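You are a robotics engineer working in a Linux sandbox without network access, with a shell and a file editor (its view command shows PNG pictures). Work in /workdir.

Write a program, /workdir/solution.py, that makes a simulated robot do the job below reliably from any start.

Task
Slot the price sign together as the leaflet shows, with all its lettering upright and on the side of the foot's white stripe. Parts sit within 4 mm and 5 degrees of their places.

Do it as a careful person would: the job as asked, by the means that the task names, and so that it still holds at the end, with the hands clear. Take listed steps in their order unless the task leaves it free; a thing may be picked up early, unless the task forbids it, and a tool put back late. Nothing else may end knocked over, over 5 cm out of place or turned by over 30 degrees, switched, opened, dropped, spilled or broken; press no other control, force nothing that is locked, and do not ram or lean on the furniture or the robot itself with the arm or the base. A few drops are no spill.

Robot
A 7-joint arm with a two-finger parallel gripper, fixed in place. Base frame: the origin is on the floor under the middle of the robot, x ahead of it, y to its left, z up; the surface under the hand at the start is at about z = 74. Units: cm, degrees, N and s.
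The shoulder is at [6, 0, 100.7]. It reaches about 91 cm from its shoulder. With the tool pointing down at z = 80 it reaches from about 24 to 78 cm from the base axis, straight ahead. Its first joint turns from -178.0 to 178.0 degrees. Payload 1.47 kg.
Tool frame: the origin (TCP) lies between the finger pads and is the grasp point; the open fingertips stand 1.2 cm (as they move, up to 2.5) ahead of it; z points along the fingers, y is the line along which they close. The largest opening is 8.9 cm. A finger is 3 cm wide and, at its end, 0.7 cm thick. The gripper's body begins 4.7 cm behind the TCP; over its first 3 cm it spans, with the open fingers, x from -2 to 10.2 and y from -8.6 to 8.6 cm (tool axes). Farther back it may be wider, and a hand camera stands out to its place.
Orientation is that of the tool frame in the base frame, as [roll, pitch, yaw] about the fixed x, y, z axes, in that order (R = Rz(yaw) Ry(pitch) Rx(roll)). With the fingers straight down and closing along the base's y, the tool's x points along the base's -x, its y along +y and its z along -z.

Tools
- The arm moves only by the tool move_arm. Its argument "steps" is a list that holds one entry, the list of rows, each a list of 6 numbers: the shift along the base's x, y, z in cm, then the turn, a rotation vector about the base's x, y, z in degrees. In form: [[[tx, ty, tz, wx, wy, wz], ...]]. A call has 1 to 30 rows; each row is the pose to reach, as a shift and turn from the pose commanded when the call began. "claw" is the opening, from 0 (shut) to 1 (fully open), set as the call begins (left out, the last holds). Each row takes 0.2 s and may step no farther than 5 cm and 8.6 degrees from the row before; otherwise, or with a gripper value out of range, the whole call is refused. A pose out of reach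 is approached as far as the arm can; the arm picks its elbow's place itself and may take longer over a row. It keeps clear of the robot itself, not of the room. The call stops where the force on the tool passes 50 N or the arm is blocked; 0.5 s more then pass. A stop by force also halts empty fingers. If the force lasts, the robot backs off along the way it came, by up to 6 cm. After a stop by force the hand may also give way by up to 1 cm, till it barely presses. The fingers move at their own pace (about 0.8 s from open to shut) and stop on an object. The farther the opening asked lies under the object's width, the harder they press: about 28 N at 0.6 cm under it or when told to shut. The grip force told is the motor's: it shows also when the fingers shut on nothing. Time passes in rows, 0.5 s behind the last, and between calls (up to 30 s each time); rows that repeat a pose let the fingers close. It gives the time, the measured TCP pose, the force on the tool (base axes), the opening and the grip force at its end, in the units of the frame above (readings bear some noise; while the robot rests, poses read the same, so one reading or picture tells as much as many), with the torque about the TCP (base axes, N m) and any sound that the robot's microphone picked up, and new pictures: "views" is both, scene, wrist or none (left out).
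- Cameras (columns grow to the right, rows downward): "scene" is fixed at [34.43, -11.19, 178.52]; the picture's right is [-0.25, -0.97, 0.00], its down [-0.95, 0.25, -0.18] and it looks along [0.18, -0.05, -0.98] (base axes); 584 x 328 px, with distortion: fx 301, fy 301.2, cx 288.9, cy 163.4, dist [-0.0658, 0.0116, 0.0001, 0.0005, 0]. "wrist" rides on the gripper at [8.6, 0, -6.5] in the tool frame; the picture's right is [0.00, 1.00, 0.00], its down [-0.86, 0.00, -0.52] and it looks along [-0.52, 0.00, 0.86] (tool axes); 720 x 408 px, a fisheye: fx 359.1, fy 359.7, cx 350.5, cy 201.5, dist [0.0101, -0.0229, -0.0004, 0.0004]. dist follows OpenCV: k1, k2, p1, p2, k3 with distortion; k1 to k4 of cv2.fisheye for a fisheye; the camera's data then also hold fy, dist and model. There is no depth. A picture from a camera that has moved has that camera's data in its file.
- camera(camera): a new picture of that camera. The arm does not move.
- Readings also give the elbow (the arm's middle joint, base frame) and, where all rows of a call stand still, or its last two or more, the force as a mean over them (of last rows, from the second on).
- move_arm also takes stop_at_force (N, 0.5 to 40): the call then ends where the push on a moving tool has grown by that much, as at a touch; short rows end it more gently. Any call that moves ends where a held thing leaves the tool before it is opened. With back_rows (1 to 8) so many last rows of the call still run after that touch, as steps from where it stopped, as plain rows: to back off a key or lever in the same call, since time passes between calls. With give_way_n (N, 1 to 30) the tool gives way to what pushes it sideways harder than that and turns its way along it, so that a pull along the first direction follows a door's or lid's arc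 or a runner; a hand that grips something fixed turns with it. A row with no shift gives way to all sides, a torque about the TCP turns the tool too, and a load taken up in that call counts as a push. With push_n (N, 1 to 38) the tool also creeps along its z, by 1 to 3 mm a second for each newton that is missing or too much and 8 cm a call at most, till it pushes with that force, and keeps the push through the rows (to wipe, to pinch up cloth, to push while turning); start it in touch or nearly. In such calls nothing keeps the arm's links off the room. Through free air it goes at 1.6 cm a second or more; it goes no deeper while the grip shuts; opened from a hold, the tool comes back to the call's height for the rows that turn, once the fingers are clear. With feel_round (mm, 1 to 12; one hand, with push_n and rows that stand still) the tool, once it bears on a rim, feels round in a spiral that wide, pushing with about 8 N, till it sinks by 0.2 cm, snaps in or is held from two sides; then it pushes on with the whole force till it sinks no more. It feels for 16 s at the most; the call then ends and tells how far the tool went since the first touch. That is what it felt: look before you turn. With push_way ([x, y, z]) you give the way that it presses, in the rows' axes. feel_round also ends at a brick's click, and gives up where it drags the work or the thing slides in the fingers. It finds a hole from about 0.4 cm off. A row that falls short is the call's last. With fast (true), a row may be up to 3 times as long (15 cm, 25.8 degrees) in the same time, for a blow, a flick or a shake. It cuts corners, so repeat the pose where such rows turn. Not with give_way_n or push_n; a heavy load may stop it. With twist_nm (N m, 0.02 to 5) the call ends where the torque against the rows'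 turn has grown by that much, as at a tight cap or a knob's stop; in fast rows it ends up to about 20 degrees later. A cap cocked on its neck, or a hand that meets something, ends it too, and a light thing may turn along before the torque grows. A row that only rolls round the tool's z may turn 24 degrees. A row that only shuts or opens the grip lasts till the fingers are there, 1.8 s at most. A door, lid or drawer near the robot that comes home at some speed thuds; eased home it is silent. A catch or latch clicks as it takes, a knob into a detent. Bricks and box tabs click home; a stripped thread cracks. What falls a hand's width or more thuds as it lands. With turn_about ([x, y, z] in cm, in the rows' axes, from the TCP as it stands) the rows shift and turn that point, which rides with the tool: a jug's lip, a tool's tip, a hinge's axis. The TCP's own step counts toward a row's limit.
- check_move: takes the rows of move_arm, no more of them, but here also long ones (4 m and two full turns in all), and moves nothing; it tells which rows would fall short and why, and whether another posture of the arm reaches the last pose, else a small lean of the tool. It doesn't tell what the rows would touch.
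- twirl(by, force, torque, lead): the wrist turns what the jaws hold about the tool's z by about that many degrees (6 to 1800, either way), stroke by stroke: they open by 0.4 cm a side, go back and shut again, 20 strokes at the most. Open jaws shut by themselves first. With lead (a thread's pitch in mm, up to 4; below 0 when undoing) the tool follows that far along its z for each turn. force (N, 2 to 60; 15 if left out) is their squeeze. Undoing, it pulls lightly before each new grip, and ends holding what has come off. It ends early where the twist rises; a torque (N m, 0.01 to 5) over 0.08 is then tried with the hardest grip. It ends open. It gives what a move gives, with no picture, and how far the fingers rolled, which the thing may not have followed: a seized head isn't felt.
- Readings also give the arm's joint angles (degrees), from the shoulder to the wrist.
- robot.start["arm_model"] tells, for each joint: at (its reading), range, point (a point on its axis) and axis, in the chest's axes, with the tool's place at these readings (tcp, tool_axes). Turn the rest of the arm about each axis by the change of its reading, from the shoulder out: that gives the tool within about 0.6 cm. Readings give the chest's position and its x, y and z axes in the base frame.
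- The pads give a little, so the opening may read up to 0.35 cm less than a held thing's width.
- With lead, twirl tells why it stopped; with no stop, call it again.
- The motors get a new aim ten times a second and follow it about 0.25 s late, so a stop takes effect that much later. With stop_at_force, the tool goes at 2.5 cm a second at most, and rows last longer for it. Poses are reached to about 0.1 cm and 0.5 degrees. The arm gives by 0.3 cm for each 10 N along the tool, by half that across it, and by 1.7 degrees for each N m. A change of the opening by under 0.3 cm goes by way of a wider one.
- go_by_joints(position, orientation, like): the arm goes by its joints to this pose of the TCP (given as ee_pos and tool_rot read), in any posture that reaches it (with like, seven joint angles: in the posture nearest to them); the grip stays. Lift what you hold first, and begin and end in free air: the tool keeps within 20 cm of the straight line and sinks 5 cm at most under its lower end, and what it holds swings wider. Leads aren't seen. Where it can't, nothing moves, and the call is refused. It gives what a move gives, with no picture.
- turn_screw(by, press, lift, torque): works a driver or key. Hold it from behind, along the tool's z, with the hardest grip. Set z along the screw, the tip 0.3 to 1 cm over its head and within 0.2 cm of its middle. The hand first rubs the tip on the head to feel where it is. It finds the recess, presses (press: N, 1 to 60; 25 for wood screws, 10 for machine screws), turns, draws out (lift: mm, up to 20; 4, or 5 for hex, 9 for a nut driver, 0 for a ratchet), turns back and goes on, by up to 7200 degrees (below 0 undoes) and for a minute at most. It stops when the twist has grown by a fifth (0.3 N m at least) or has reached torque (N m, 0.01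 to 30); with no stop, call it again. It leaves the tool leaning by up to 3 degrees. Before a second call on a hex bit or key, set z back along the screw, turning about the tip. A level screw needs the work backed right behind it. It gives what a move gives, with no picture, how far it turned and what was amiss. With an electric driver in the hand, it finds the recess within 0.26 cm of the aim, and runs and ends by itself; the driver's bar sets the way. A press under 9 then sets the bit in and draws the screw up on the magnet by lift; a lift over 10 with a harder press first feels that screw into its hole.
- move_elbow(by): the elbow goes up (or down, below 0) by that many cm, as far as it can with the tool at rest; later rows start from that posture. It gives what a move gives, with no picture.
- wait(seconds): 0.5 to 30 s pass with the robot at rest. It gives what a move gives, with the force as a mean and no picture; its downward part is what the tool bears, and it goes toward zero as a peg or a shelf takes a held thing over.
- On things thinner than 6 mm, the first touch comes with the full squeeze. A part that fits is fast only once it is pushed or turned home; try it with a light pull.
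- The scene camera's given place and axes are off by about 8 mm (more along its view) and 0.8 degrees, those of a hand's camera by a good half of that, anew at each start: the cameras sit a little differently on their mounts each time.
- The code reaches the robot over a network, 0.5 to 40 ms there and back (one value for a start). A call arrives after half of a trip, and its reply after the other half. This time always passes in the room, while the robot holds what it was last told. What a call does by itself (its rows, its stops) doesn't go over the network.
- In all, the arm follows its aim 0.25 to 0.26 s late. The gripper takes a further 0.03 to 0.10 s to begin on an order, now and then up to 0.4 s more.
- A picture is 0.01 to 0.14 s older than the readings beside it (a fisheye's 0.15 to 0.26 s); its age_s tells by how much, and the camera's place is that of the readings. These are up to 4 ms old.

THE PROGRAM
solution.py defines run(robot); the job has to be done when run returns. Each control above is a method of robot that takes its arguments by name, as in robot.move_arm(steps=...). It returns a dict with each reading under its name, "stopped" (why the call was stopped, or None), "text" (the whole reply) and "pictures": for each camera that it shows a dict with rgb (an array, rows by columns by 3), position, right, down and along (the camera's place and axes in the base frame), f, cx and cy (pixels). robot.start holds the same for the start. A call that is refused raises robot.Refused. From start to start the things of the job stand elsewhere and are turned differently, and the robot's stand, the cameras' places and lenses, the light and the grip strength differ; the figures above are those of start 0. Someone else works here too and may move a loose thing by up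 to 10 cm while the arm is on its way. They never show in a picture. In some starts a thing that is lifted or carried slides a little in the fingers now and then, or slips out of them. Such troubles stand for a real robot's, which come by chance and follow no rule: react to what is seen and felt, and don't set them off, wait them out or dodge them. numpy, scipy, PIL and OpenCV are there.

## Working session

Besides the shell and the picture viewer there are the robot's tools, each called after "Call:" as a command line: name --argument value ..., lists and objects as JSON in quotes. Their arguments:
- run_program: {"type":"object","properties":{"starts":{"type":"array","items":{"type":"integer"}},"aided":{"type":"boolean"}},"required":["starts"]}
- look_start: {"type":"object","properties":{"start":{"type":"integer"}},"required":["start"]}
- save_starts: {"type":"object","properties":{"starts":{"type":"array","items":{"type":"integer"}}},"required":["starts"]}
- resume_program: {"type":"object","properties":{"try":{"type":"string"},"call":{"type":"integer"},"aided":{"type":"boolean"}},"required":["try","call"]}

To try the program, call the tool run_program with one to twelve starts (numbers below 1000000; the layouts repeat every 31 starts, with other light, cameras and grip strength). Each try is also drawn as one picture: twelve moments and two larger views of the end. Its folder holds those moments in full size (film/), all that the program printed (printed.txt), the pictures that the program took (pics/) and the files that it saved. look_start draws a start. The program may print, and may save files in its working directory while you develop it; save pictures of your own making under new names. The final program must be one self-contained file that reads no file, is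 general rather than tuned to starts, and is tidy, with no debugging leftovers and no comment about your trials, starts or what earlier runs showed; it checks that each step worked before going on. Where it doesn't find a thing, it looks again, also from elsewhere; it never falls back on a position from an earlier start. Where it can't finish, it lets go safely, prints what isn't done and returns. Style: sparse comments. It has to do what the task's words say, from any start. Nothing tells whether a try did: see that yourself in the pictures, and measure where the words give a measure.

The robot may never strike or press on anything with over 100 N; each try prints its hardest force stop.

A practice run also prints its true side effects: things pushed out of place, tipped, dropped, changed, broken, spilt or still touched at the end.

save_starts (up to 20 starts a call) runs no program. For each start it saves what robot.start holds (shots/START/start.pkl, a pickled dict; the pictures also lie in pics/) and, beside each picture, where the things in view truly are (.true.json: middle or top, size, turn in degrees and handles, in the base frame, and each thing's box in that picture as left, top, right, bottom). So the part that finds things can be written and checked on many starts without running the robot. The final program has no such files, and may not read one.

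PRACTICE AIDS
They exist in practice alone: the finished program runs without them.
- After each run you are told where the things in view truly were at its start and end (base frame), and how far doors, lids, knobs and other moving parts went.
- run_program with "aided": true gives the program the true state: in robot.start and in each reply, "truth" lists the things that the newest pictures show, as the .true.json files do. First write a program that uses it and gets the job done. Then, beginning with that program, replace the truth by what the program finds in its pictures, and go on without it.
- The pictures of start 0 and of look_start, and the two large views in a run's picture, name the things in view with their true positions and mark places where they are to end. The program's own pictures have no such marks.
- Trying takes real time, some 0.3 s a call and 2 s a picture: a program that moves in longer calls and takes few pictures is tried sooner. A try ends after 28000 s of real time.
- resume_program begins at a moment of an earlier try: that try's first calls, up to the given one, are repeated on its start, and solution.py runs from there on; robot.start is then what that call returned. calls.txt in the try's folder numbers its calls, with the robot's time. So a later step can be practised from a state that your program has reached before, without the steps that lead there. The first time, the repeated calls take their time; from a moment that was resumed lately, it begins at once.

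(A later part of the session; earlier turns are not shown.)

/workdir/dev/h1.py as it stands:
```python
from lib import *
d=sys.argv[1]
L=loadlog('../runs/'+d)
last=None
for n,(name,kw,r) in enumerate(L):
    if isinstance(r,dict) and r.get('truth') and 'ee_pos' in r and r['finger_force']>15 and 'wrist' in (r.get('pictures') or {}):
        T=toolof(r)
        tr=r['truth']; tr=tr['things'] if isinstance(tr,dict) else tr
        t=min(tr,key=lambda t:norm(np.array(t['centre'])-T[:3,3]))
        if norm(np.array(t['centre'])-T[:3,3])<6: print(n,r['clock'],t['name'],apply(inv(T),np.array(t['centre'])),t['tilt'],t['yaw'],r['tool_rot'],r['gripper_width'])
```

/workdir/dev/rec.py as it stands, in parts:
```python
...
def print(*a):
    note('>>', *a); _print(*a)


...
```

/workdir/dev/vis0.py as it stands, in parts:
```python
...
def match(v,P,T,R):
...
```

Call:
run_program --starts '[0,3,4,5,6,7,9,10,11,12,13,14]' --aided true

```text
start 0: the program ran to its end; ended at 495 s after 259 calls; force stops 0; side effects: none; picture: runs/014_start0/film.png
truly, at the start (base frame, cm): sign foot middle [66.8, -20.2, 75.4], turned -99.0 degrees; grooved upright middle [49.3, -37.4, 75.1], turned -68.0 degrees; grooved upright middle [60.4, -46.0, 75.1], turned -83.0 degrees; grooved upright middle [60.0, -55.2, 75.1], turned -74.0 degrees; blue name slat middle [50.6, 1.7, 76.9], turned -77.0 degrees; red name slat middle [39.9, -0.9, 76.9], turned -77.0 degrees; yellow name slat middle [45.2, 0.4, 76.9], turned -77.0 degrees; blue price slat middle [63.9, 8.1, 76.9], turned -68.0 degrees; red price slat middle [69.0, 10.1, 76.9], turned -68.0 degrees; yellow price slat middle [58.8, 6.0, 76.9], turned -68.0 degrees; header rail middle [41.2, -22.5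, 76.2], turned 16.0 degrees; name slat rest middle [45.2, 0.4, 74.8], turned -77.0 degrees
truly, at the end (base frame, cm): sign foot middle [66.8, -20.2, 75.4], turned -99.0 degrees; grooved upright middle [65.0, -31.6, 83.8], turned 81.0 degrees; grooved upright middle [66.2, -24.1, 83.8], turned 81.0 degrees; grooved upright middle [68.7, -8.8, 83.8], turned 81.0 degrees; blue name slat middle [67.4, -16.5, 79.1], turned -99.0 degrees; red name slat middle [67.4, -16.6, 83.7], turned -99.0 degrees; yellow name slat middle [67.5, -16.5, 88.3], turned -99.0 degrees; blue price slat middle [65.6, -27.9, 79.1], turned -99.0 degrees; red price slat middle [65.6, -27.9, 83.7], turned -100.0 degrees; yellow price slat middle [65.6, -27.9, 88.3], turned -99.0 degrees; header rail middle [66.8, -20.2, 93.1], turned -99.0 degrees; price sign leaflet middle [88.1, -37.4, 87.3], turned -95.0 degrees; name slat rest middle [45.2, 0.4, 74.8], turned -77.0 degrees; plastic cup middle [91.5, -6.0, 80.4], turned 90.0 degrees; price slat rest middle [63.9, 8.1, 74.8], turned -68.0 degrees
FAULTS ['upright']
done
calls 260 real 826 cpu 99

start 3: the program ran to its end; ended at 584 s after 303 calls; force stops 0; side effects: none; picture: runs/014_start3/film.png
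truly, at the start (base frame, cm): sign foot middle [63.2, -20.8, 75.4], turned -91.0 degrees; grooved upright middle [52.1, -40.5, 75.1], turned -86.0 degrees; grooved upright middle [58.2, -46.6, 75.1], turned -89.0 degrees; grooved upright middle [53.3, -54.7, 75.1], turned -96.0 degrees; blue name slat middle [48.4, 0.6, 76.9], turned -89.0 degrees; red name slat middle [37.4, 0.5, 76.9], turned -89.0 degrees; yellow name slat middle [42.9, 0.6, 76.9], turned -89.0 degrees; blue price slat middle [63.6, 4.6, 76.9], turned -96.0 degrees; red price slat middle [69.1, 4.0, 76.9], turned -96.0 degrees; yellow price slat middle [58.1, 5.2, 76.9], turned -96.0 degrees; header rail middle [45.8, -21.9, 76.2], turned -58.0 degrees; name slat rest middle [42.9, 0.6, 74.8], turned -89.0 degrees
truly, at the end (base frame, cm): sign foot middle [63.2, -20.8, 75.4], turned -91.0 degrees; grooved upright middle [63.2, -24.8, 83.8], turned 89.0 degrees; grooved upright middle [63.1, -32.3, 83.8], turned 89.0 degrees; grooved upright middle [63.3, -9.3, 83.8], turned 89.0 degrees; blue name slat middle [63.2, -17.0, 79.1], turned -91.0 degrees; red name slat middle [63.3, -17.0, 83.7], turned -91.0 degrees; yellow name slat middle [63.2, -17.1, 88.3], turned -91.0 degrees; blue price slat middle [63.1, -28.6, 79.1], turned -91.0 degrees; red price slat middle [63.1, -28.6, 83.7], turned -90.0 degrees; yellow price slat middle [63.1, -28.5, 88.3], turned -90.0 degrees; header rail middle [63.3, -20.8, 93.0], turned -91.0 degrees; price sign leaflet middle [82.3, -41.3, 87.3], turned -93.0 degrees; name slat rest middle [42.8, 0.6, 74.8], turned -89.0 degrees; price slat rest middle [63.5, 4.6, 74.8], turned -96.0 degrees
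Trouble: the arm was stopped: stopped in row 6: the held thing left the tool; the commanded pose is now the measured one 91.9
FAULTS ['upright']
FAULTS ['upright', 'upright']
done
calls 304 real 923 cpu 116

start 4: the program ran to its end; ended at 574 s after 286 calls; force stops 0; side effects: none; picture: runs/014_start4/film.png
truly, at the start (base frame, cm): sign foot middle [70.3, -6.7, 75.4], turned -89.0 degrees; grooved upright middle [65.5, -27.2, 75.1], turned -92.0 degrees; grooved upright middle [68.6, -36.0, 75.1], turned -83.0 degrees; grooved upright middle [58.1, -43.4, 75.1], turned -97.0 degrees; blue name slat middle [51.6, 11.1, 76.9], turned -94.0 degrees; red name slat middle [40.6, 11.9, 76.9], turned -94.0 degrees; yellow name slat middle [46.1, 11.5, 76.9], turned -94.0 degrees; blue price slat middle [69.3, 15.7, 76.9], turned -104.0 degrees; red price slat middle [74.7, 14.3, 76.9], turned -104.0 degrees; yellow price slat middle [64.0, 17.0, 76.9], turned -104.0 degrees; header rail middle [43.1, -13.8, 76.2], turned -146.0 degrees; name slat rest middle [46.1, 11.5, 74.8], turned -94.0 degrees; price slat rest middle [69.3, 15.7, 74.8], turned -104.0 degrees; red line plug middle [50.0, 33.4, 74.8], turned -18.0 degrees; blue line plug middle [55.4, 33.4, 74.8], turned -18.0 degrees; yellow line plug middle [60.8, 33.4, 74.8], turned -18.0 degrees
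truly, at the end (base frame, cm): sign foot middle [70.3, -6.7, 75.4], turned -89.0 degrees; grooved upright middle [70.4, -10.7, 83.8], turned 91.0 degrees; grooved upright middle [70.5, -18.2, 83.8], turned 91.0 degrees; grooved upright middle [70.2, 4.8, 83.8], turned 91.0 degrees; blue name slat middle [70.3, -2.9, 79.1], turned -89.0 degrees; red name slat middle [70.3, -2.9, 83.7], turned -89.0 degrees; yellow name slat middle [70.3, -2.9, 88.3], turned -89.0 degrees; blue price slat middle [70.4, -14.4, 79.1], turned -89.0 degrees; red price slat middle [70.4, -14.4, 83.7], turned -89.0 degrees; yellow price slat middle [70.4, -14.5, 88.3], turned -89.0 degrees; header rail middle [70.3, -6.7, 93.0], turned -89.0 degrees; price slat rest middle [69.3, 15.7, 74.8], turned -104.0 degrees; name slat rest middle [46.1, 11.5, 74.8], turned -94.0 degrees; plastic cup middle [91.5, 4.0, 80.4], turned 90.0 degrees; plastic cup middle [91.3, 11.7, 80.4], turned 130.0 degrees; price sign leaflet middle [91.7, -23.4, 87.3], turned -93.0 degrees
Trouble: the fingers met something on the way to the upright 84.8
FAULTS ['yellow price slat']
done
calls 287 real 945 cpu 127

start 5: the program ran to its end; ended at 489 s after 262 calls; force stops 0; side effects: none; picture: runs/014_start5/film.png
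truly, at the start (base frame, cm): sign foot middle [54.1, -12.0, 75.4], turned -90.0 degrees; grooved upright middle [59.8, -31.1, 75.1], turned -86.0 degrees; grooved upright middle [58.3, -38.8, 75.1], turned -95.0 degrees; grooved upright middle [56.5, -47.2, 75.1], turned -94.0 degrees; blue name slat middle [60.9, 14.0, 76.9], turned -88.0 degrees; red name slat middle [49.9, 13.7, 76.9], turned -88.0 degrees; yellow name slat middle [55.4, 13.9, 76.9], turned -88.0 degrees; blue price slat middle [72.3, 3.4, 76.9], turned -86.0 degrees; red price slat middle [77.8, 3.8, 76.9], turned -86.0 degrees; yellow price slat middle [66.9, 3.0, 76.9], turned -86.0 degrees; header rail middle [38.0, -18.4, 76.2], turned 118.0 degrees
truly, at the end (base frame, cm): sign foot middle [54.0, -12.0, 75.4], turned -91.0 degrees; grooved upright middle [53.9, -23.5, 83.8], turned 89.0 degrees; grooved upright middle [54.0, -16.0, 83.8], turned -91.0 degrees; grooved upright middle [54.1, -0.5, 83.8], turned -91.0 degrees; blue name slat middle [54.1, -8.2, 79.1], turned -90.0 degrees; red name slat middle [54.0, -8.3, 83.7], turned -91.0 degrees; yellow name slat middle [54.0, -8.2, 88.3], turned -91.0 degrees; blue price slat middle [53.9, -19.8, 79.1], turned -91.0 degrees; red price slat middle [53.9, -19.8, 83.7], turned -91.0 degrees; yellow price slat middle [53.9, -19.9, 88.3], turned -90.0 degrees; header rail middle [54.0, -12.0, 93.0], turned -91.0 degrees; price slat rest middle [72.2, 3.4, 74.8], turned -86.0 degrees; name slat rest middle [55.3, 13.8, 74.8], turned -89.0 degrees; plastic cup middle [91.5, -1.0, 80.4], turned 90.0 degrees; plastic cup middle [91.3, 6.7, 80.4], turned 130.0 degrees; price sign leaflet middle [87.7, -34.2, 87.3], turned -103.0 degrees
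FAULTS ['upright']
FAULTS ['yellow price slat']
done
calls 263 real 806 cpu 92

start 6: the program ran to its end; ended at 484 s after 265 calls; force stops 0; side effects: none; picture: runs/014_start6/film.png
truly, at the start (base frame, cm): sign foot middle [69.0, -6.9, 75.4], turned -100.0 degrees; grooved upright middle [68.3, -28.2, 75.1], turned -95.0 degrees; grooved upright middle [50.4, -35.7, 75.1], turned -87.0 degrees; grooved upright middle [60.1, -45.6, 75.1], turned -130.0 degrees; blue name slat middle [52.8, 16.1, 76.9], turned -68.0 degrees; red name slat middle [42.6, 11.9, 76.9], turned -68.0 degrees; yellow name slat middle [47.7, 14.0, 76.9], turned -68.0 degrees; blue price slat middle [67.1, 18.2, 76.9], turned -86.0 degrees; red price slat middle [72.6, 18.5, 76.9], turned -86.0 degrees; yellow price slat middle [61.6, 17.8, 76.9], turned -86.0 degrees; header rail middle [47.0, -10.4, 76.2], turned -95.0 degrees
truly, at the end (base frame, cm): sign foot middle [69.0, -6.9, 75.4], turned -100.0 degrees; grooved upright middle [68.3, -10.9, 83.8], turned 81.0 degrees; grooved upright middle [67.1, -18.3, 83.8], turned 80.0 degrees; grooved upright middle [70.9, 4.4, 83.8], turned 80.0 degrees; blue name slat middle [69.6, -3.2, 79.1], turned -100.0 degrees; red name slat middle [69.6, -3.3, 83.7], turned -99.0 degrees; yellow name slat middle [69.6, -3.3, 88.3], turned -100.0 degrees; blue price slat middle [67.7, -14.6, 79.1], turned -99.0 degrees; red price slat middle [67.7, -14.6, 83.7], turned -99.0 degrees; yellow price slat middle [67.7, -14.6, 88.3], turned -99.0 degrees; header rail middle [69.0, -7.0, 93.0], turned -99.0 degrees; price slat rest middle [67.1, 18.2, 74.8], turned -86.0 degrees; name slat rest middle [47.7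, 14.0, 74.8], turned -68.0 degrees; plastic cup middle [91.5, 4.0, 80.4], turned 90.0 degrees; plastic cup middle [91.3, 11.7, 80.4], turned 130.0 degrees; price sign leaflet middle [90.6, -23.8, 87.3], turned -91.0 degrees
FAULTS ['yellow price slat', 'upright']
done
calls 266 real 819 cpu 101

start 7: the program ran to its end; ended at 544 s after 301 calls; force stops 0; side effects: none; picture: runs/014_start7/film.png
truly, at the start (base frame, cm): sign foot middle [66.6, -8.5, 75.4], turned -131.0 degrees; grooved upright middle [57.4, -29.8, 75.1], turned -98.0 degrees; grooved upright middle [59.3, -36.3, 75.1], turned -84.0 degrees; grooved upright middle [69.2, -43.6, 75.1], turned -96.0 degrees; blue name slat middle [55.9, 17.8, 76.9], turned -100.0 degrees; red name slat middle [45.0, 19.7, 76.9], turned -100.0 degrees; yellow name slat middle [50.5, 18.8, 76.9], turned -100.0 degrees; blue price slat middle [74.1, 12.8, 76.9], turned -107.0 degrees; red price slat middle [79.4, 11.2, 76.9], turned -107.0 degrees; yellow price slat middle [68.8, 14.5, 76.9], turned -107.0 degrees; header rail middle [42.6, -11.5, 76.2], turned -126.0 degrees; name slat rest middle [50.5, 18.8, 74.8], turned -100.0 degrees; price slat rest middle [74.1, 12.8, 74.8], turned -107.0 degrees
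truly, at the end (base frame, cm): sign foot middle [66.6, -8.5, 75.4], turned -131.0 degrees; grooved upright middle [64.0, -11.5, 83.8], turned 49.0 degrees; grooved upright middle [59.0, -17.1, 83.8], turned 49.0 degrees; grooved upright middle [74.2, 0.2, 83.8], turned 49.0 degrees; blue name slat middle [69.1, -5.6, 79.1], turned -131.0 degrees; red name slat middle [69.0, -5.6, 83.7], turned -131.0 degrees; yellow name slat middle [69.1, -5.6, 88.3], turned -132.0 degrees; blue price slat middle [61.5, -14.2, 79.1], turned -131.0 degrees; red price slat middle [61.5, -14.3, 83.7], turned -132.0 degrees; yellow price slat middle [61.5, -14.3, 88.3], turned -131.0 degrees; header rail middle [66.7, -8.5, 93.0], turned -131.0 degrees; price slat rest middle [74.0, 12.8, 74.8], turned -108.0 degrees; plastic cup middle [91.5, 4.0, 80.4], turned 90.0 degrees; plastic cup middle [91.3, 11.7, 80.4], turned 130.0 degrees; price sign leaflet middle [91.9, -22.5, 87.3], turned -90.0 degrees; name slat rest middle [50.4, 18.8, 74.8], turned -100.0 degrees
FAULTS ['yellow price slat']
done
calls 302 real 910 cpu 113

start 9: the program ran to its end; ended at 448 s after 258 calls; force stops 0; side effects: sign post is still touched; picture: runs/014_start9/film.png
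truly, at the start (base frame, cm): sign foot middle [66.2, -18.5, 75.4], turned -101.0 degrees; grooved upright middle [51.6, -37.9, 75.1], turned -83.0 degrees; grooved upright middle [55.3, -45.4, 75.1], turned -98.0 degrees; grooved upright middle [57.2, -55.4, 75.1], turned -114.0 degrees; blue name slat middle [54.6, 4.5, 76.9], turned -94.0 degrees; red name slat middle [43.7, 5.4, 76.9], turned -94.0 degrees; yellow name slat middle [49.1, 5.0, 76.9], turned -94.0 degrees; blue price slat middle [68.5, 5.1, 76.9], turned -91.0 degrees; red price slat middle [73.9, 5.0, 76.9], turned -91.0 degrees; yellow price slat middle [63.0, 5.2, 76.9], turned -91.0 degrees; header rail middle [37.8, -22.8, 76.2], turned 154.0 degrees; name slat rest middle [49.1, 5.0, 74.8], turned -94.0 degrees; price slat rest middle [68.5, 5.1, 74.8], turned -91.0 degrees
truly, at the end (base frame, cm): sign foot middle [66.2, -18.5, 75.4], turned -101.0 degrees; grooved upright middle [65.4, -22.4, 83.8], turned 79.0 degrees; grooved upright middle [64.0, -29.7, 83.8], turned 79.0 degrees; grooved upright middle [39.1, -5.4, 101.6], turned 110.0 degrees; blue name slat middle [54.6, 4.5, 76.9], turned -94.0 degrees; red name slat middle [43.7, 5.4, 76.9], turned -94.0 degrees; yellow name slat middle [49.1, 5.0, 76.9], turned -94.0 degrees; blue price slat middle [68.5, 5.1, 76.9], turned -91.0 degrees; red price slat middle [73.9, 5.0, 76.9], turned -91.0 degrees; yellow price slat middle [63.0, 5.2, 76.9], turned -91.0 degrees; header rail middle [37.8, -22.8, 76.2], turned 154.0 degrees; name slat rest middle [49.1, 5.0, 74.8], turned -94.0 degrees; red line plug middle [50.0, 23.4, 74.8], turned -18.0 degrees; price slat rest middle [68.5, 5.1, 74.8], turned -91.0 degrees; blue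 line plug middle [55.4, 23.4, 74.8], turned -18.0 degrees
Trouble: the arm was stopped: the held thing left the tool; the commanded pose is now the measured one 135.9
Trouble: the arm was stopped: stopped in row 6: the held thing left the tool; the commanded pose is now the measured one 226.1
Trouble: the upright can't be brought to its place 401.7
Trouble: the upright can't be brought to its place 447.6
calls 259 real 828 cpu 104

start 10: the program ran to its end; ended at 633 s after 332 calls; force stops 0; side effects: none; picture: runs/014_start10/film.png
truly, at the start (base frame, cm): sign foot middle [65.4, -24.0, 75.4], turned -104.0 degrees; grooved upright middle [54.2, -45.4, 75.1], turned -90.0 degrees; grooved upright middle [60.9, -51.3, 75.1], turned -88.0 degrees; grooved upright middle [53.2, -57.4, 75.1], turned -94.0 degrees; blue name slat middle [52.4, 2.1, 76.9], turned -79.0 degrees; red name slat middle [41.6, 0.1, 76.9], turned -79.0 degrees; yellow name slat middle [47.0, 1.1, 76.9], turned -79.0 degrees; blue price slat middle [72.4, -1.6, 76.9], turned -112.0 degrees; red price slat middle [77.4, -3.7, 76.9], turned -112.0 degrees; yellow price slat middle [67.3, 0.5, 76.9], turned -112.0 degrees; header rail middle [37.8, -36.9, 76.2], turned -103.0 degrees; name slat rest middle [47.0, 1.1, 74.8], turned -79.0 degrees; red line plug middle [50.0, 18.4, 74.8], turned -18.0 degrees; blue line plug middle [55.4, 18.4, 74.8], turned -18.0 degrees; yellow line plug middle [60.8, 18.4, 74.8], turned -18.0 degrees; white line plug middle [66.2, 18.4, 74.8], turned -18.0 degrees
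truly, at the end (base frame, cm): sign foot middle [65.4, -24.0, 75.4], turned -104.0 degrees; grooved upright middle [64.5, -27.8, 83.8], turned 76.0 degrees; grooved upright middle [62.6, -35.1, 83.8], turned 76.0 degrees; grooved upright middle [68.2, -12.8, 83.8], turned 76.0 degrees; blue name slat middle [66.3, -20.4, 79.1], turned -104.0 degrees; red name slat middle [66.4, -20.3, 83.7], turned -104.0 degrees; yellow name slat middle [66.4, -20.3, 88.3], turned -104.0 degrees; blue price slat middle [63.6, -31.4, 79.1], turned -104.0 degrees; red price slat middle [63.5, -31.5, 83.7], turned -104.0 degrees; yellow price slat middle [63.6, -31.5, 88.3], turned -104.0 degrees; header rail middle [65.5, -23.9, 93.1], turned -104.0 degrees; price sign leaflet middle [85.7, -45.0, 87.3], turned -88.0 degrees; price slat rest middle [72.3, -1.6, 74.8], turned -112.0 degrees; plastic cup middle [91.5, -11.0, 80.4], turned 90.0 degrees; name slat rest middle [46.9, 1.1, 74.8], turned -79.0 degrees
Trouble: the arm was stopped: stopped in row 6: the held thing left the tool; the commanded pose is now the measured one 139.2
Trouble: the arm was stopped: the held thing left the tool; the commanded pose is now the measured one 224.5
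FAULTS ['upright', 'upright']
done
calls 333 real 1005 cpu 124

start 11: the program ran to its end; ended at 879 s after 455 calls; force stops 0; side effects: none; picture: runs/014_start11/film.png
truly, at the start (base frame, cm): sign foot middle [65.5, 2.8, 75.4], turned 49.0 degrees; grooved upright middle [55.7, -18.3, 75.1], turned -98.0 degrees; grooved upright middle [62.3, -25.5, 75.1], turned -102.0 degrees; grooved upright middle [66.8, -34.3, 75.1], turned -76.0 degrees; blue name slat middle [61.2, 31.8, 76.9], turned -80.0 degrees; red name slat middle [50.3, 29.9, 76.9], turned -80.0 degrees; yellow name slat middle [55.8, 30.9, 76.9], turned -80.0 degrees; blue price slat middle [73.3, 23.4, 76.9], turned -104.0 degrees; red price slat middle [78.6, 22.1, 76.9], turned -104.0 degrees; yellow price slat middle [68.0, 24.8, 76.9], turned -104.0 degrees; header rail middle [44.1, 5.3, 76.2], turned -89.0 degrees; red line plug middle [50.0, 43.4, 74.8], turned -18.0 degrees; name slat rest middle [55.8, 30.9, 74.8], turned -80.0 degrees; blue line plug middle [55.4, 43.4, 74.8], turned -18.0 degrees
truly, at the end (base frame, cm): sign foot middle [65.5, 2.8, 75.4], turned 49.0 degrees; grooved upright middle [68.1, 5.9, 83.8], turned 49.0 degrees; grooved upright middle [73.0, 11.5, 83.8], turned 49.0 degrees; grooved upright middle [58.0, -5.9, 83.8], turned 49.0 degrees; blue name slat middle [63.1, 0.0, 79.1], turned 49.0 degrees; red name slat middle [63.0, -0.1, 83.7], turned 49.0 degrees; yellow name slat middle [63.1, 0.0, 88.3], turned 49.0 degrees; blue price slat middle [70.6, 8.7, 79.1], turned 49.0 degrees; red price slat middle [70.6, 8.7, 83.7], turned 49.0 degrees; yellow price slat middle [70.6, 8.7, 88.3], turned 49.0 degrees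; header rail middle [65.5, 2.8, 93.1], turned 49.0 degrees; price slat rest middle [73.4, 23.4, 74.8], turned -104.0 degrees; plastic cup middle [91.5, 14.0, 80.4], turned 90.0 degrees; plastic cup middle [91.3, 21.7, 80.4], turned 130.0 degrees; name slat rest middle [55.8, 30.9, 74.8], turned -80.0 degrees; price sign leaflet middle [90.9, -12.7, 87.3], turned -91.0 degrees
FAULTS ['upright']
FAULTS ['upright', 'upright']
Trouble: the arm was stopped: the held thing left the tool; the commanded pose is now the measured one 207.4
FAULTS ['upright']
FAULTS ['upright']
FAULTS ['upright']
FAULTS ['upright']
FAULTS ['upright']
FAULTS ['upright']
Trouble: the arm was stopped: the held thing left the tool; the commanded pose is now the measured one 714.3
FAULTS ['upright']
done
calls 456 real 1334 cpu 204

start 12: the program ran to its end; ended at 633 s after 311 calls; force stops 0; side effects: none; picture: runs/014_start12/film.png
truly, at the start (base frame, cm): sign foot middle [66.4, -9.7, 75.4], turned 105.0 degrees; grooved upright middle [59.0, -30.3, 75.1], turned -92.0 degrees; grooved upright middle [60.4, -36.4, 75.1], turned -93.0 degrees; grooved upright middle [66.3, -43.8, 75.1], turned -105.0 degrees; blue name slat middle [51.5, 13.1, 76.9], turned -116.0 degrees; red name slat middle [41.6, 17.9, 76.9], turned -116.0 degrees; yellow name slat middle [46.6, 15.5, 76.9], turned -116.0 degrees; blue price slat middle [67.8, 20.1, 76.9], turned -115.0 degrees; red price slat middle [72.7, 17.8, 76.9], turned -115.0 degrees; yellow price slat middle [62.8, 22.4, 76.9], turned -115.0 degrees; header rail middle [40.5, -5.0, 76.2], turned 2.0 degrees
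truly, at the end (base frame, cm): sign foot middle [66.4, -9.7, 75.4], turned 105.0 degrees; grooved upright middle [65.3, -5.9, 83.8], turned 105.0 degrees; grooved upright middle [63.4, 1.4, 83.8], turned 105.0 degrees; grooved upright middle [69.3, -20.9, 83.8], turned 105.0 degrees; blue name slat middle [67.3, -13.4, 79.1], turned 105.0 degrees; red name slat middle [67.3, -13.4, 83.7], turned 105.0 degrees; yellow name slat middle [67.3, -13.4, 88.3], turned 105.0 degrees; blue price slat middle [64.4, -2.2, 79.1], turned 104.0 degrees; red price slat middle [64.4, -2.3, 83.7], turned 104.0 degrees; yellow price slat middle [64.4, -2.3, 88.3], turned 105.0 degrees; header rail middle [66.4, -9.8, 93.1], turned 105.0 degrees; price sign leaflet middle [90.8, -26.7, 87.3], turned -90.0 degrees; plastic cup middle [91.5, 4.0, 80.4], turned 90.0 degrees
FAULTS ['yellow price slat', 'upright']
done
calls 312 real 1066 cpu 152

start 13: the program ran to its end; ended at 371 s after 182 calls; force stops 0; side effects: sign post is still touched; picture: runs/014_start13/film.png
truly, at the start (base frame, cm): sign foot middle [61.4, -17.5, 75.4], turned 92.0 degrees; grooved upright middle [63.5, -36.8, 75.1], turned -97.0 degrees; grooved upright middle [56.8, -44.5, 75.1], turned -80.0 degrees; grooved upright middle [52.6, -51.7, 75.1], turned -83.0 degrees; blue name slat middle [56.8, 7.4, 76.9], turned -92.0 degrees; red name slat middle [45.8, 7.7, 76.9], turned -92.0 degrees; yellow name slat middle [51.3, 7.5, 76.9], turned -92.0 degrees; blue price slat middle [68.8, 8.5, 76.9], turned -58.0 degrees; red price slat middle [73.5, 11.5, 76.9], turned -58.0 degrees; yellow price slat middle [64.2, 5.6, 76.9], turned -58.0 degrees; header rail middle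 [36.8, -17.8, 76.2], turned 50.0 degrees; name slat rest middle [51.3, 7.5, 74.8], turned -92.0 degrees
truly, at the end (base frame, cm): sign foot middle [61.4, -17.5, 75.4], turned 92.0 degrees; grooved upright middle [63.5, -36.8, 75.1], turned -97.0 degrees; grooved upright middle [61.2, -13.5, 83.8], turned 92.0 degrees; grooved upright middle [38.5, -3.9, 101.4], turned -160.0 degrees; blue name slat middle [56.8, 7.4, 76.9], turned -92.0 degrees; red name slat middle [45.8, 7.7, 76.9], turned -92.0 degrees; yellow name slat middle [51.3, 7.5, 76.9], turned -92.0 degrees; blue price slat middle [68.8, 8.5, 76.9], turned -58.0 degrees; red price slat middle [73.5, 11.5, 76.9], turned -58.0 degrees; yellow price slat middle [64.2, 5.6, 76.9], turned -58.0 degrees; header rail middle [36.8, -17.8, 76.2], turned 50.0 degrees; name slat rest middle [51.3, 7.5, 74.8], turned -92.0 degrees; red line plug middle [50.0, 23.4, 74.8], turned -18.0 degrees; blue line plug middle [55.4, 23.4, 74.8], turned -18.0 degrees; price slat rest middle [68.8, 8.5, 74.8], turned -58.0 degrees
Trouble: the arm was stopped: stopped in row 6: the held thing left the tool; the commanded pose is now the measured one 146.8
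Trouble: the upright can't be brought to its place 272.1
Trouble: the upright can't be brought to its place 320.9
Trouble: the upright can't be brought to its place 371.0
calls 183 real 723 cpu 119

start 14: the program ran to its end; ended at 598 s after 271 calls; force stops 0; side effects: none; picture: runs/014_start14/film.png
truly, at the start (base frame, cm): sign foot middle [54.3, -0.1, 75.4], turned 2.0 degrees; grooved upright middle [63.7, -29.6, 75.1], turned -84.0 degrees; grooved upright middle [58.8, -35.5, 75.1], turned -96.0 degrees; grooved upright middle [66.1, -46.2, 75.1], turned -105.0 degrees; blue name slat middle [61.6, 16.3, 76.9], turned -100.0 degrees; red name slat middle [50.7, 18.2, 76.9], turned -100.0 degrees; yellow name slat middle [56.1, 17.3, 76.9], turned -100.0 degrees; blue price slat middle [74.8, 17.1, 76.9], turned -71.0 degrees; red price slat middle [80.0, 18.9, 76.9], turned -71.0 degrees; yellow price slat middle [69.6, 15.3, 76.9], turned -71.0 degrees; header rail middle [56.7, -14.7, 76.2], turned -174.0 degrees; red line plug middle [50.0, 33.4, 74.8], turned -18.0 degrees; name slat rest middle [56.1, 17.3, 74.8], turned -100.0 degrees; blue line plug middle [55.4, 33.4, 74.8], turned -18.0 degrees; yellow line plug middle [60.8, 33.4, 74.8], turned -18.0 degrees; white line plug middle [66.2, 33.4, 74.8], turned -18.0 degrees
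truly, at the end (base frame, cm): sign foot middle [54.3, -0.1, 75.4], turned 2.0 degrees; grooved upright middle [65.8, 0.3, 83.8], turned 2.0 degrees; grooved upright middle [58.3, 0.0, 83.8], turned 2.0 degrees; grooved upright middle [42.8, -0.6, 83.8], turned -178.0 degrees; blue name slat middle [50.5, -0.2, 79.1], turned 2.0 degrees; red name slat middle [50.5, -0.3, 83.7], turned 2.0 degrees; yellow name slat middle [50.5, -0.3, 88.3], turned 2.0 degrees; blue price slat middle [62.0, 0.2, 79.1], turned 2.0 degrees; red price slat middle [62.0, 0.1, 83.7], turned 2.0 degrees; yellow price slat middle [61.9, 0.1, 88.3], turned 2.0 degrees; header rail middle [54.3, -0.2, 93.1], turned 2.0 degrees; name slat rest middle [56.1, 17.3, 74.8], turned -100.0 degrees; price slat rest middle [74.7, 17.1, 74.8], turned -71.0 degrees; plastic cup middle [91.5, 4.0, 80.4], turned 90.0 degrees; plastic cup middle [91.3, 11.7, 80.4], turned 130.0 degrees; yellow line plug middle [60.8, 33.4, 74.8], turned -18.0 degrees
done
calls 272 real 1053 cpu 183
```

```bash
cd /workdir; for s in 3 9 10 11 13; do echo "== $s"; grep -B6 'left the tool' runs/014_start$s/trace.txt | grep -v '^>>\|^--' | sed 's/; the commanded pose is now the measured one//' | cut -c1-200; done; grep -c SLID runs/014_*/trace.txt
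```

```text
== 3
   #23 85.5 move [48.1, -40.74, 77.11] [-179.9, -44.9, 4.2] [-64, 33, 13, 114, 78, 30, -128] F [-1.3, 0.6, 0.1] w 4.8   
   #24 86.4 move [48.15, -40.88, 76.97] [-179.9, -44.9, 4.2] [-64, 33, 13, 114, 78, 30, -128] F [-0.2, 0.8, -0.3] w 4.8   
   #25 87.3 move [48.14, -40.87, 76.96] [-179.8, -44.9, 4.2] [-64, 33, 13, 114, 78, 30, -128] F [-0.5, 0.2, -0.5] w 4.8   
   #26 88.7 move [48.07, -40.83, 77.03] [-179.9, -44.9, 3.9] [-64, 33, 13, 114, 79, 30, -128] F [-0.38, -0.06, 0.98] w 2.41 PIC  
held upright [ 0.01  0.01  0.04  0.32  0.31 -0.34] 128 0.95 1.00 px 1.9
   #27 89.7 move [48.04, -40.74, 78.54] [-179.9, -44.8, 3.9] [-63, 31, 13, 115, 77, 30, -126] F [0.7, 0.6, -0.2] w 2.41   
   #28 91.9 move [48.05, -41.04, 98.47] [179.7, -44.8, 4.0] [-61, 8, 7, 114, 55, 44, -95] F [0.4, 0.2, 0.0] w 0.01  stopped in row 6: the held thing left the tool 
== 9
   #49 130.0 move [51.47, -44.72, 77.29] [179.9, -44.9, -7.7] [-35, 38, -16, 106, 97, 35, -122] F [-0.7, -0.8, -0.4] w 4.88   
   #50 130.9 move [51.47, -44.74, 76.96] [179.9, -44.9, -7.7] [-35, 39, -16, 106, 97, 35, -122] F [-1.0, -0.3, 0.0] w 4.88   
   #51 132.2 move [51.47, -44.74, 76.98] [179.9, -44.9, -7.7] [-35, 39, -16, 106, 97, 35, -122] F [0.24, 0.11, -0.04] w 2.38 PIC  
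held upright [-0.   -0.03  0.02 -0.2  -0.24  0.19] 116 0.96 1.00 px 1.9
   #52 133.3 move [51.34, -44.75, 78.45] [179.9, -44.8, -7.7] [-34, 37, -16, 107, 95, 35, -120] F [-1.0, -0.1, -0.1] w 2.38   
   #53 135.2 move [51.44, -44.76, 98.84] [179.9, -44.7, -7.8] [-28, 15, -24, 108, 63, 39, -87] F [-0.2, -0.4, -0.5] w 0.02   ['heard: thud']
   #54 135.9 go_b [51.45, -44.79, 98.87] [179.9, -44.9, -7.7] [-28, 15, -24, 108, 63, 39, -87] F [-0.3, -0.4, 0.1] w 0.02  the held thing left the tool 
   #98 219.6 move [53.41, -53.67, 77.1] [-179.9, -45.0, -24.0] [-39, 49, -12, 89, 95, 23, -107] F [-0.1, -0.6, -0.3] w 4.91   
   #99 220.5 move [53.62, -53.69, 77.11] [180.0, -45.0, -23.9] [-39, 49, -12, 89, 95, 23, -106] F [0.2, -0.7, -0.7] w 4.91   
   #100 221.4 move [53.6, -53.71, 77.01] [-179.9, -45.0, -24.0] [-39, 49, -12, 88, 95, 23, -106] F [0.0, 0.1, -1.5] w 4.91   
   #101 222.7 move [53.61, -53.71, 77.03] [-179.9, -45.0, -24.0] [-39, 49, -12, 88, 95, 23, -106] F [-0.04, 0.29, -0.13] w 2.4 PIC  
held upright [ 0.01 -0.04 -0.01 -0.19 -0.57  0.16] 115 0.97 1.00 px 2.2
   #102 223.7 move [53.59, -53.65, 78.56] [-179.9, -44.9, -23.9] [-38, 47, -13, 90, 93, 23, -104] F [0.3, -0.2, -0.7] w 2.4   
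   #103 226.1 move [53.64, -53.63, 98.95] [-179.9, -45.0, -23.9] [-31, 28, -24, 93, 62, 32, -71] F [0.2, -0.6, 1.0] w 0.0  stopped in row 6: the held thing left the tool 
   #104 226.7 move [53.63, -53.64, 98.94] [-179.9, -45.0, -23.9] [-31, 28, -24, 93, 62, 32, -71] F [0.08, -0.22, 0.14] w 0.0  stopped in row 1: the held thing left the tool 
== 10
   #49 133.0 move [56.9, -51.48, 77.08] [-180.0, -44.8, 1.7] [-61, 53, 14, 81, 55, 31, -102] F [-0.6, 1.0, -0.7] w 4.9   
   #50 133.9 move [56.89, -51.27, 77.11] [-180.0, -44.8, 1.7] [-61, 53, 14, 82, 55, 30, -103] F [0.2, -0.2, 0.3] w 4.9   
   #51 134.9 move [56.89, -51.37, 77.07] [-180.0, -44.8, 1.7] [-61, 53, 14, 82, 55, 31, -103] F [0.2, 0.6, -0.5] w 4.9   
   #52 136.2 move [56.89, -51.38, 77.08] [-180.0, -44.8, 1.7] [-61, 53, 14, 82, 55, 31, -103] F [0.26, -0.18, -0.09] w 2.43 PIC  
held upright [-0.07  0.01  0.01 -0.08  0.5   0.08] 147 0.96 1.00 px 0.9
   #53 137.2 move [56.89, -51.41, 78.57] [-180.0, -44.7, 1.7] [-61, 51, 13, 82, 55, 31, -101] F [-0.6, -0.1, -0.6] w 2.43   
   #54 139.2 move [57.16, -51.22, 97.8] [179.7, -45.0, 1.9] [-59, 34, 8, 81, 45, 45, -82] F [-0.5, -1.1, 1.4] w 0.0  stopped in row 6: the held thing left the tool 
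   #92 217.4 move [49.26, -57.13, 81.15] [179.8, -45.0, -4.2] [-69, 47, 12, 84, 55, 34, -101] F [0.6, 0.6, -0.9] w 4.87   
   #93 219.5 move [49.16, -57.12, 77.13] [179.8, -45.0, -4.2] [-69, 52, 13, 83, 56, 32, -105] F [-0.8, -0.5, -0.5] w 4.87   
   #94 220.8 move [49.17, -57.12, 77.12] [179.8, -45.0, -4.2] [-69, 52, 14, 83, 56, 32, -105] F [-0.16, -0.07, 0.08] w 2.42 PIC  
held upright [-0.07  0.03 -0.03 -0.03  0.48  0.02] 128 0.98 1.00 px 1.5
   #95 221.9 move [49.16, -57.09, 78.62] [179.8, -44.9, -4.2] [-69, 50, 13, 84, 56, 33, -103] F [-0.1, 0.2, -0.9] w 2.42   
   #96 223.7 move [49.22, -56.89, 98.85] [179.9, -44.9, -4.3] [-67, 32, 7, 82, 45, 48, -83] F [-0.3, 0.6, -0.1] w 0.02   ['heard: thud']
   #97 224.5 go_b [49.23, -56.95, 98.94] [179.8, -45.0, -4.2] [-67, 32, 7, 81, 45, 48, -83] F [-0.2, -0.2, -0.1] w 0.02  the held thing left the tool 
== 11
   #97 201.3 move [62.8, -35.2, 77.09] [180.0, -45.2, 14.0] [-50, 44, 15, 97, 68, 27, -115] F [-0.4, 0.4, -0.1] w 4.83   
   #98 202.2 move [62.85, -35.23, 76.94] [180.0, -45.2, 14.0] [-50, 44, 15, 97, 67, 27, -115] F [0.1, 0.3, 0.4] w 4.83   
   #99 203.5 move [62.85, -35.23, 76.94] [180.0, -45.2, 14.0] [-50, 44, 15, 97, 67, 27, -115] F [0.03, -0.06, 0.29] w 2.41 PIC  
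held upright [-0.    0.04 -0.12 -0.06  0.05  0.04] 111 0.96 1.00 px 1.6
   #100 204.5 move [62.98, -35.35, 78.33] [180.0, -45.2, 14.0] [-50, 43, 14, 97, 66, 28, -112] F [0.7, -0.5, -0.8] w 2.41   
   #101 206.5 move [62.95, -35.47, 99.1] [-179.9, -45.1, 13.9] [-46, 22, 7, 96, 50, 44, -86] F [-0.6, -0.3, -0.5] w 0.22   ['heard: thud']
   #102 207.4 go_b [63.45, -34.07, 99.65] [178.2, -44.2, 17.7] [-45, 21, 7, 96, 48, 44, -86] F [2.2, 2.2, 1.4] w 0.0  the held thing left the tool 
   #393 707.4 move [44.09, 5.22, 82.11] [179.9, 0.0, -89.5] [12, -1, -4, 145, 0, 35, 97] F [-0.4, 0.0, -0.2] w 5.45   
   #394 709.4 move [44.09, 5.27, 78.08] [179.9, 0.1, -89.5] [12, 5, -4, 146, 1, 28, 96] F [0.2, -1.2, -0.2] w 5.45   
   #395 710.7 move [44.07, 5.25, 78.09] [179.9, 0.1, -89.5] [12, 5, -4, 146, 1, 28, 96] F [0.14, 0.12, 0.06] w 2.99 PIC  
held header [ 0.    0.06 -0.07  0.02 -0.03 -0.06] 51 0.86 0.98 px 4.3
   #396 711.8 move [44.1, 5.36, 79.65] [180.0, 0.1, -89.5] [12, 2, -4, 146, 0, 31, 97] F [0.1, 0.3, -2.7] w 2.99   
   #397 713.6 move [44.02, 5.24, 100.04] [-179.9, 0.1, -89.5] [11, -17, -3, 129, -1, 68, 98] F [0.2, 0.2, -0.4] w 0.0   ['heard: thud']
   #398 714.3 go_b [44.02, 5.24, 100.05] [180.0, 0.1, -89.5] [11, -17, -3, 129, -1, 68, 98] F [-0.3, -0.2, -0.1] w 0.0  the held thing left the tool 
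== 13
   #54 140.2 move [48.71, -52.13, 76.99] [180.0, -44.8, 7.3] [-83, 52, 30, 91, 37, 31, -104] F [-0.5, 0.5, -0.3] w 4.82   
   #55 141.1 move [48.61, -52.18, 77.1] [180.0, -44.8, 7.3] [-83, 52, 30, 91, 37, 31, -104] F [0.1, 0.3, 0.3] w 4.82   
   #56 142.0 move [48.75, -52.17, 76.95] [180.0, -44.8, 7.3] [-83, 52, 30, 91, 37, 31, -104] F [0.2, -0.1, -0.3] w 4.82   
   #57 143.3 move [48.74, -52.17, 76.95] [-180.0, -44.8, 7.2] [-83, 52, 30, 91, 37, 31, -104] F [-0.02, 0.17, 0.12] w 2.42 PIC  
held upright [ 0.09  0.06  0.    0.19 -0.5  -0.16] 111 0.99 1.00 px 2.3
   #58 144.4 move [48.69, -52.19, 78.32] [-180.0, -44.8, 7.3] [-83, 50, 30, 91, 37, 32, -103] F [0.1, -0.1, -0.9] w 2.42   
   #59 146.8 move [48.58, -52.23, 98.85] [180.0, -44.9, 7.1] [-84, 31, 29, 87, 34, 51, -86] F [0.2, -1.1, -0.2] w 0.02  stopped in row 6: the held thing left the tool ['heard: thud']
   #60 147.4 move [48.58, -52.23, 98.84] [180.0, -44.9, 7.1] [-84, 31, 29, 87, 34, 51, -86] F [-0.46, -0.47, -0.2] w 0.02  stopped in row 1: the held thing left the tool 
runs/014_start0/trace.txt:6
runs/014_start10/trace.txt:5
runs/014_start11/trace.txt:9
runs/014_start12/trace.txt:13
runs/014_start13/trace.txt:9
runs/014_start14/trace.txt:6
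runs/014_start3/trace.txt:1
runs/014_start4/trace.txt:3
runs/014_start5/trace.txt:5
runs/014_start6/trace.txt:6
runs/014_start7/trace.txt:4
runs/014_start9/trace.txt:3
```

```bash
cd /workdir/dev; for s in 0 3 4 5 6 7 9 10 11 12 13 14; do echo "== $s"; python3 h1.py 014_start$s | awk '{print}' | python3 -c "
import sys,re
last=None;out=[]
for l in sys.stdin:
    m=re.match(r'(\d+) ([\d.]+) ([a-z ]+) \[(.*?)\]',l); v=[float(x) for x in m[4].split()]; t=float(m[2])
    if last and last[1]==m[3] and t-last[0]<25 and max(abs(a-b) for a,b in zip(v,last[2]))>0.2: print('  ',m[1],t,m[3],last[2],'->',v)
    last=(t,m[3],v)
"; grep -n SLID ../runs/014_start$s/trace.txt | cut -c1-100; done
```

```text
== 0
34:SLID (np.float64(0.4340098119296778), np.float64(3.4114373379621568))
79:SLID (np.float64(0.29737144841428237), np.float64(1.1173672723860546))
123:SLID (np.float64(0.3726504056940145), np.float64(1.7727174616726329))
279:SLID (np.float64(0.3572234489856129), np.float64(10.477394045126852))
313:SLID (np.float64(0.08358192401418865), np.float64(1.1473056407846096))
389:SLID (np.float64(0.14065874402509967), np.float64(0.15715283704696598))
== 3
   268 523.9 yellow price slat [0.06, -0.02, 3.12] -> [0.1, -0.01, 3.41]
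403:SLID (np.float64(0.32736148271582083), np.float64(0.9812199746983208))
== 4
71:SLID (np.float64(0.16005665169704025), np.float64(0.3988070567124056))
102:SLID (np.float64(0.20076822356146945), np.float64(0.6270592306702412))
299:SLID (np.float64(0.30886510165487785), np.float64(1.4843002434430796))
== 5
   84 180.1 grooved upright [1.53, -0.03, 4.27] -> [1.35, -0.01, 4.52]
   111 221.8 blue name slat [-0.05, 0.01, 3.2] -> [0.0, 0.06, 4.09]
40:SLID (np.float64(0.09004243559208923), np.float64(4.27900350006598))
119:SLID (np.float64(0.25212377735751124), np.float64(4.82805938139251))
163:SLID (np.float64(0.4196699626890271), np.float64(2.6439543431459205))
276:SLID (np.float64(0.4325298832335735), np.float64(13.258836545772745))
351:SLID (np.float64(0.1838390268619009), np.float64(6.592076523291338))
== 6
   71 151.7 grooved upright [1.49, 0.03, 4.26] -> [1.7, -0.0, 4.45]
   142 271.5 blue price slat [0.01, -0.02, 3.17] -> [-0.05, -0.05, 3.72]
   169 316.3 red name slat [-0.1, 0.0, 3.1] -> [-0.11, 0.06, 3.62]
   251 462.4 header rail [-0.05, -0.05, 1.8] -> [0.01, -0.01, 2.39]
46:SLID (np.float64(0.13605697410669362), np.float64(0.8830142586394567))
92:SLID (np.float64(0.2797205431329423), np.float64(0.6621326937761237))
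128:SLID (np.float64(0.1397431963844047), np.float64(0.46883448275782735))
205:SLID (np.float64(0.6111258178603588), np.float64(0.26451695788604945))
247:SLID (np.float64(0.5409806475707121), np.float64(0.5938565434593414))
386:SLID (np.float64(0.5769834984340492), np.float64(0.39039632745935815))
== 7
43:SLID (np.float64(0.13654720097285897), np.float64(0.2813461573211246))
102:SLID (np.float64(0.1345641657919537), np.float64(0.39242550734808507))
155:SLID (np.float64(0.15125711648155876), np.float64(0.36473487782265346))
234:SLID (np.float64(0.19679942315216029), np.float64(5.579020209013115))
== 9
   229 396.1 grooved upright [1.63, -0.02, 4.01] -> [1.85, 0.02, 4.18]
101:SLID (np.float64(0.3014226558280466), np.float64(1.8912538539581223))
302:SLID (np.float64(1.262974619908503), np.float64(0.8165890023698443))
328:SLID (np.float64(2.1985809623532235), np.float64(17.034526704860525))
== 10
   127 287.4 grooved upright [1.6, -0.08, 4.27] -> [1.78, 0.04, 4.56]
   211 429.3 red name slat [-0.01, 0.04, 3.15] -> [0.0, -0.01, 3.81]
   257 512.1 yellow name slat [-0.04, -0.08, 3.22] -> [0.0, -0.02, 3.61]
   267 526.1 yellow name slat [0.0, -0.02, 3.61] -> [-0.06, 0.0, 4.08]
184:SLID (np.float64(0.3493061312119652), np.float64(0.8779036324655473))
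308:SLID (np.float64(0.7312508458322677), np.float64(0.8924219844582769))
343:SLID (np.float64(0.6756077864483577), np.float64(5.237651195312471))
386:SLID (np.float64(0.40121075234257525), np.float64(0.12250799430566514))
414:SLID (np.float64(0.4812597602576881), np.float64(0.486063059012959))
== 11
   71 168.6 grooved upright [1.59, -0.05, 4.23] -> [1.63, 0.0, 4.66]
   99 203.5 grooved upright [1.69, 0.04, 4.67] -> [1.55, 0.05, 4.18]
   230 444.6 red name slat [0.05, 0.02, 3.09] -> [0.03, 0.03, 3.31]
   377 674.8 yellow price slat [0.09, -0.05, 3.07] -> [0.06, -0.02, 3.65]
94:SLID (np.float64(0.562839501635528), np.float64(1.8928206861633075))
234:SLID (np.float64(0.14769479597928095), np.float64(0.1727400843503033))
278:SLID (np.float64(0.16606867289110572), np.float64(0.8203629267751916))
325:SLID (np.float64(0.11654434649029413), np.float64(0.13417096137662565))
438:SLID (np.float64(0.2828545143708586), np.float64(0.23795789203736037))
484:SLID (np.float64(0.15755221559115598), np.float64(1.023450604583648))
550:SLID (np.float64(0.13320121634090998), np.float64(0.19148651061180502))
593:SLID (np.float64(0.6210035992911297), np.float64(3.981487554208341))
661:SLID (np.float64(0.09299385680367793), np.float64(0.1312332929368771))
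== 12
   32 94.8 grooved upright [1.39, 0.02, 4.25] -> [1.59, -0.03, 4.68]
   54 127.1 grooved upright [1.57, 0.02, 4.73] -> [1.41, 0.01, 4.22]
   105 211.5 blue name slat [-0.13, -0.01, 3.22] -> [-0.1, 0.01, 3.77]
   254 500.9 header rail [-0.01, -0.02, 2.01] -> [-0.32, 0.01, 2.45]
   262 534.2 header rail [-0.35, -0.05, 2.45] -> [-0.38, 0.05, 3.15]
   292 586.9 header rail [-0.23, 0.03, 3.14] -> [-0.18, -0.01, 3.4]
   302 615.0 header rail [-0.26, 0.05, 3.37] -> [-0.16, -0.01, 3.76]
40:SLID (np.float64(0.441879862764224), np.float64(3.924613513459117))
84:SLID (np.float64(0.23412963274359203), np.float64(0.12592406227022196))
119:SLID (np.float64(0.27983832578715434), np.float64(0.5236745585965582))
155:SLID (np.float64(0.4902947718114824), np.float64(0.536243265186971))
195:SLID (np.float64(0.08088379383647604), np.float64(1.201857270009227))
235:SLID (np.float64(0.16467522782144017), np.float64(0.20649938585764338))
277:SLID (np.float64(0.4954790349242645), np.float64(7.488732078770688))
323:SLID (np.float64(0.1474131915396465), np.float64(0.30149255797112245))
403:SLID (np.float64(0.08999800072342425), np.float64(0.2171235838573066))
420:SLID (np.float64(0.8553943044693596), np.float64(3.4401413859484453))
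437:SLID (np.float64(0.1883755356719333), np.float64(4.26301951739214))
472:SLID (np.float64(0.26867173807847333), np.float64(0.13509285351555123))
490:SLID (np.float64(0.3999268502243892), np.float64(0.14859160407391334))
== 13
   79 193.8 grooved upright [1.42, 0.01, 4.03] -> [0.2, -0.03, 5.23]
   89 205.2 grooved upright [0.2, -0.03, 5.23] -> [-0.17, 0.02, 3.65]
   132 255.1 grooved upright [-0.04, 0.01, 3.59] -> [0.36, -0.03, 3.68]
40:SLID (np.float64(0.3736544277072607), np.float64(2.2895062006769646))
107:SLID (np.float64(3.551303986108161), np.float64(16.896578242548514))
125:SLID (np.float64(2.3916907307645463), np.float64(13.70776394910637))
144:SLID (np.float64(0.32375299405720215), np.float64(7.314593928002231))
162:SLID (np.float64(0.10849495730008918), np.float64(1.3942558283708504))
171:SLID (np.float64(0.4281650176438816), np.float64(4.959058908189716))
188:SLID (np.float64(0.5109055861875019), np.float64(4.246181885996448))
197:SLID (np.float64(0.6752710772815455), np.float64(4.218729234742628))
215:SLID (np.float64(0.5745478450977348), np.float64(8.791564377526585))
== 14
40:SLID (np.float64(0.19419147432470446), np.float64(0.8735204399670566))
80:SLID (np.float64(0.17413895623449718), np.float64(0.2775125465570307))
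188:SLID (np.float64(0.3006265453923503), np.float64(1.90534312875378))
230:SLID (np.float64(0.17829098729488746), np.float64(0.26785071103899905))
304:SLID (np.float64(0.1737728827513896), np.float64(0.15143342876143748))
378:SLID (np.float64(0.13660904971218316), np.float64(0.05417883649605352))
```

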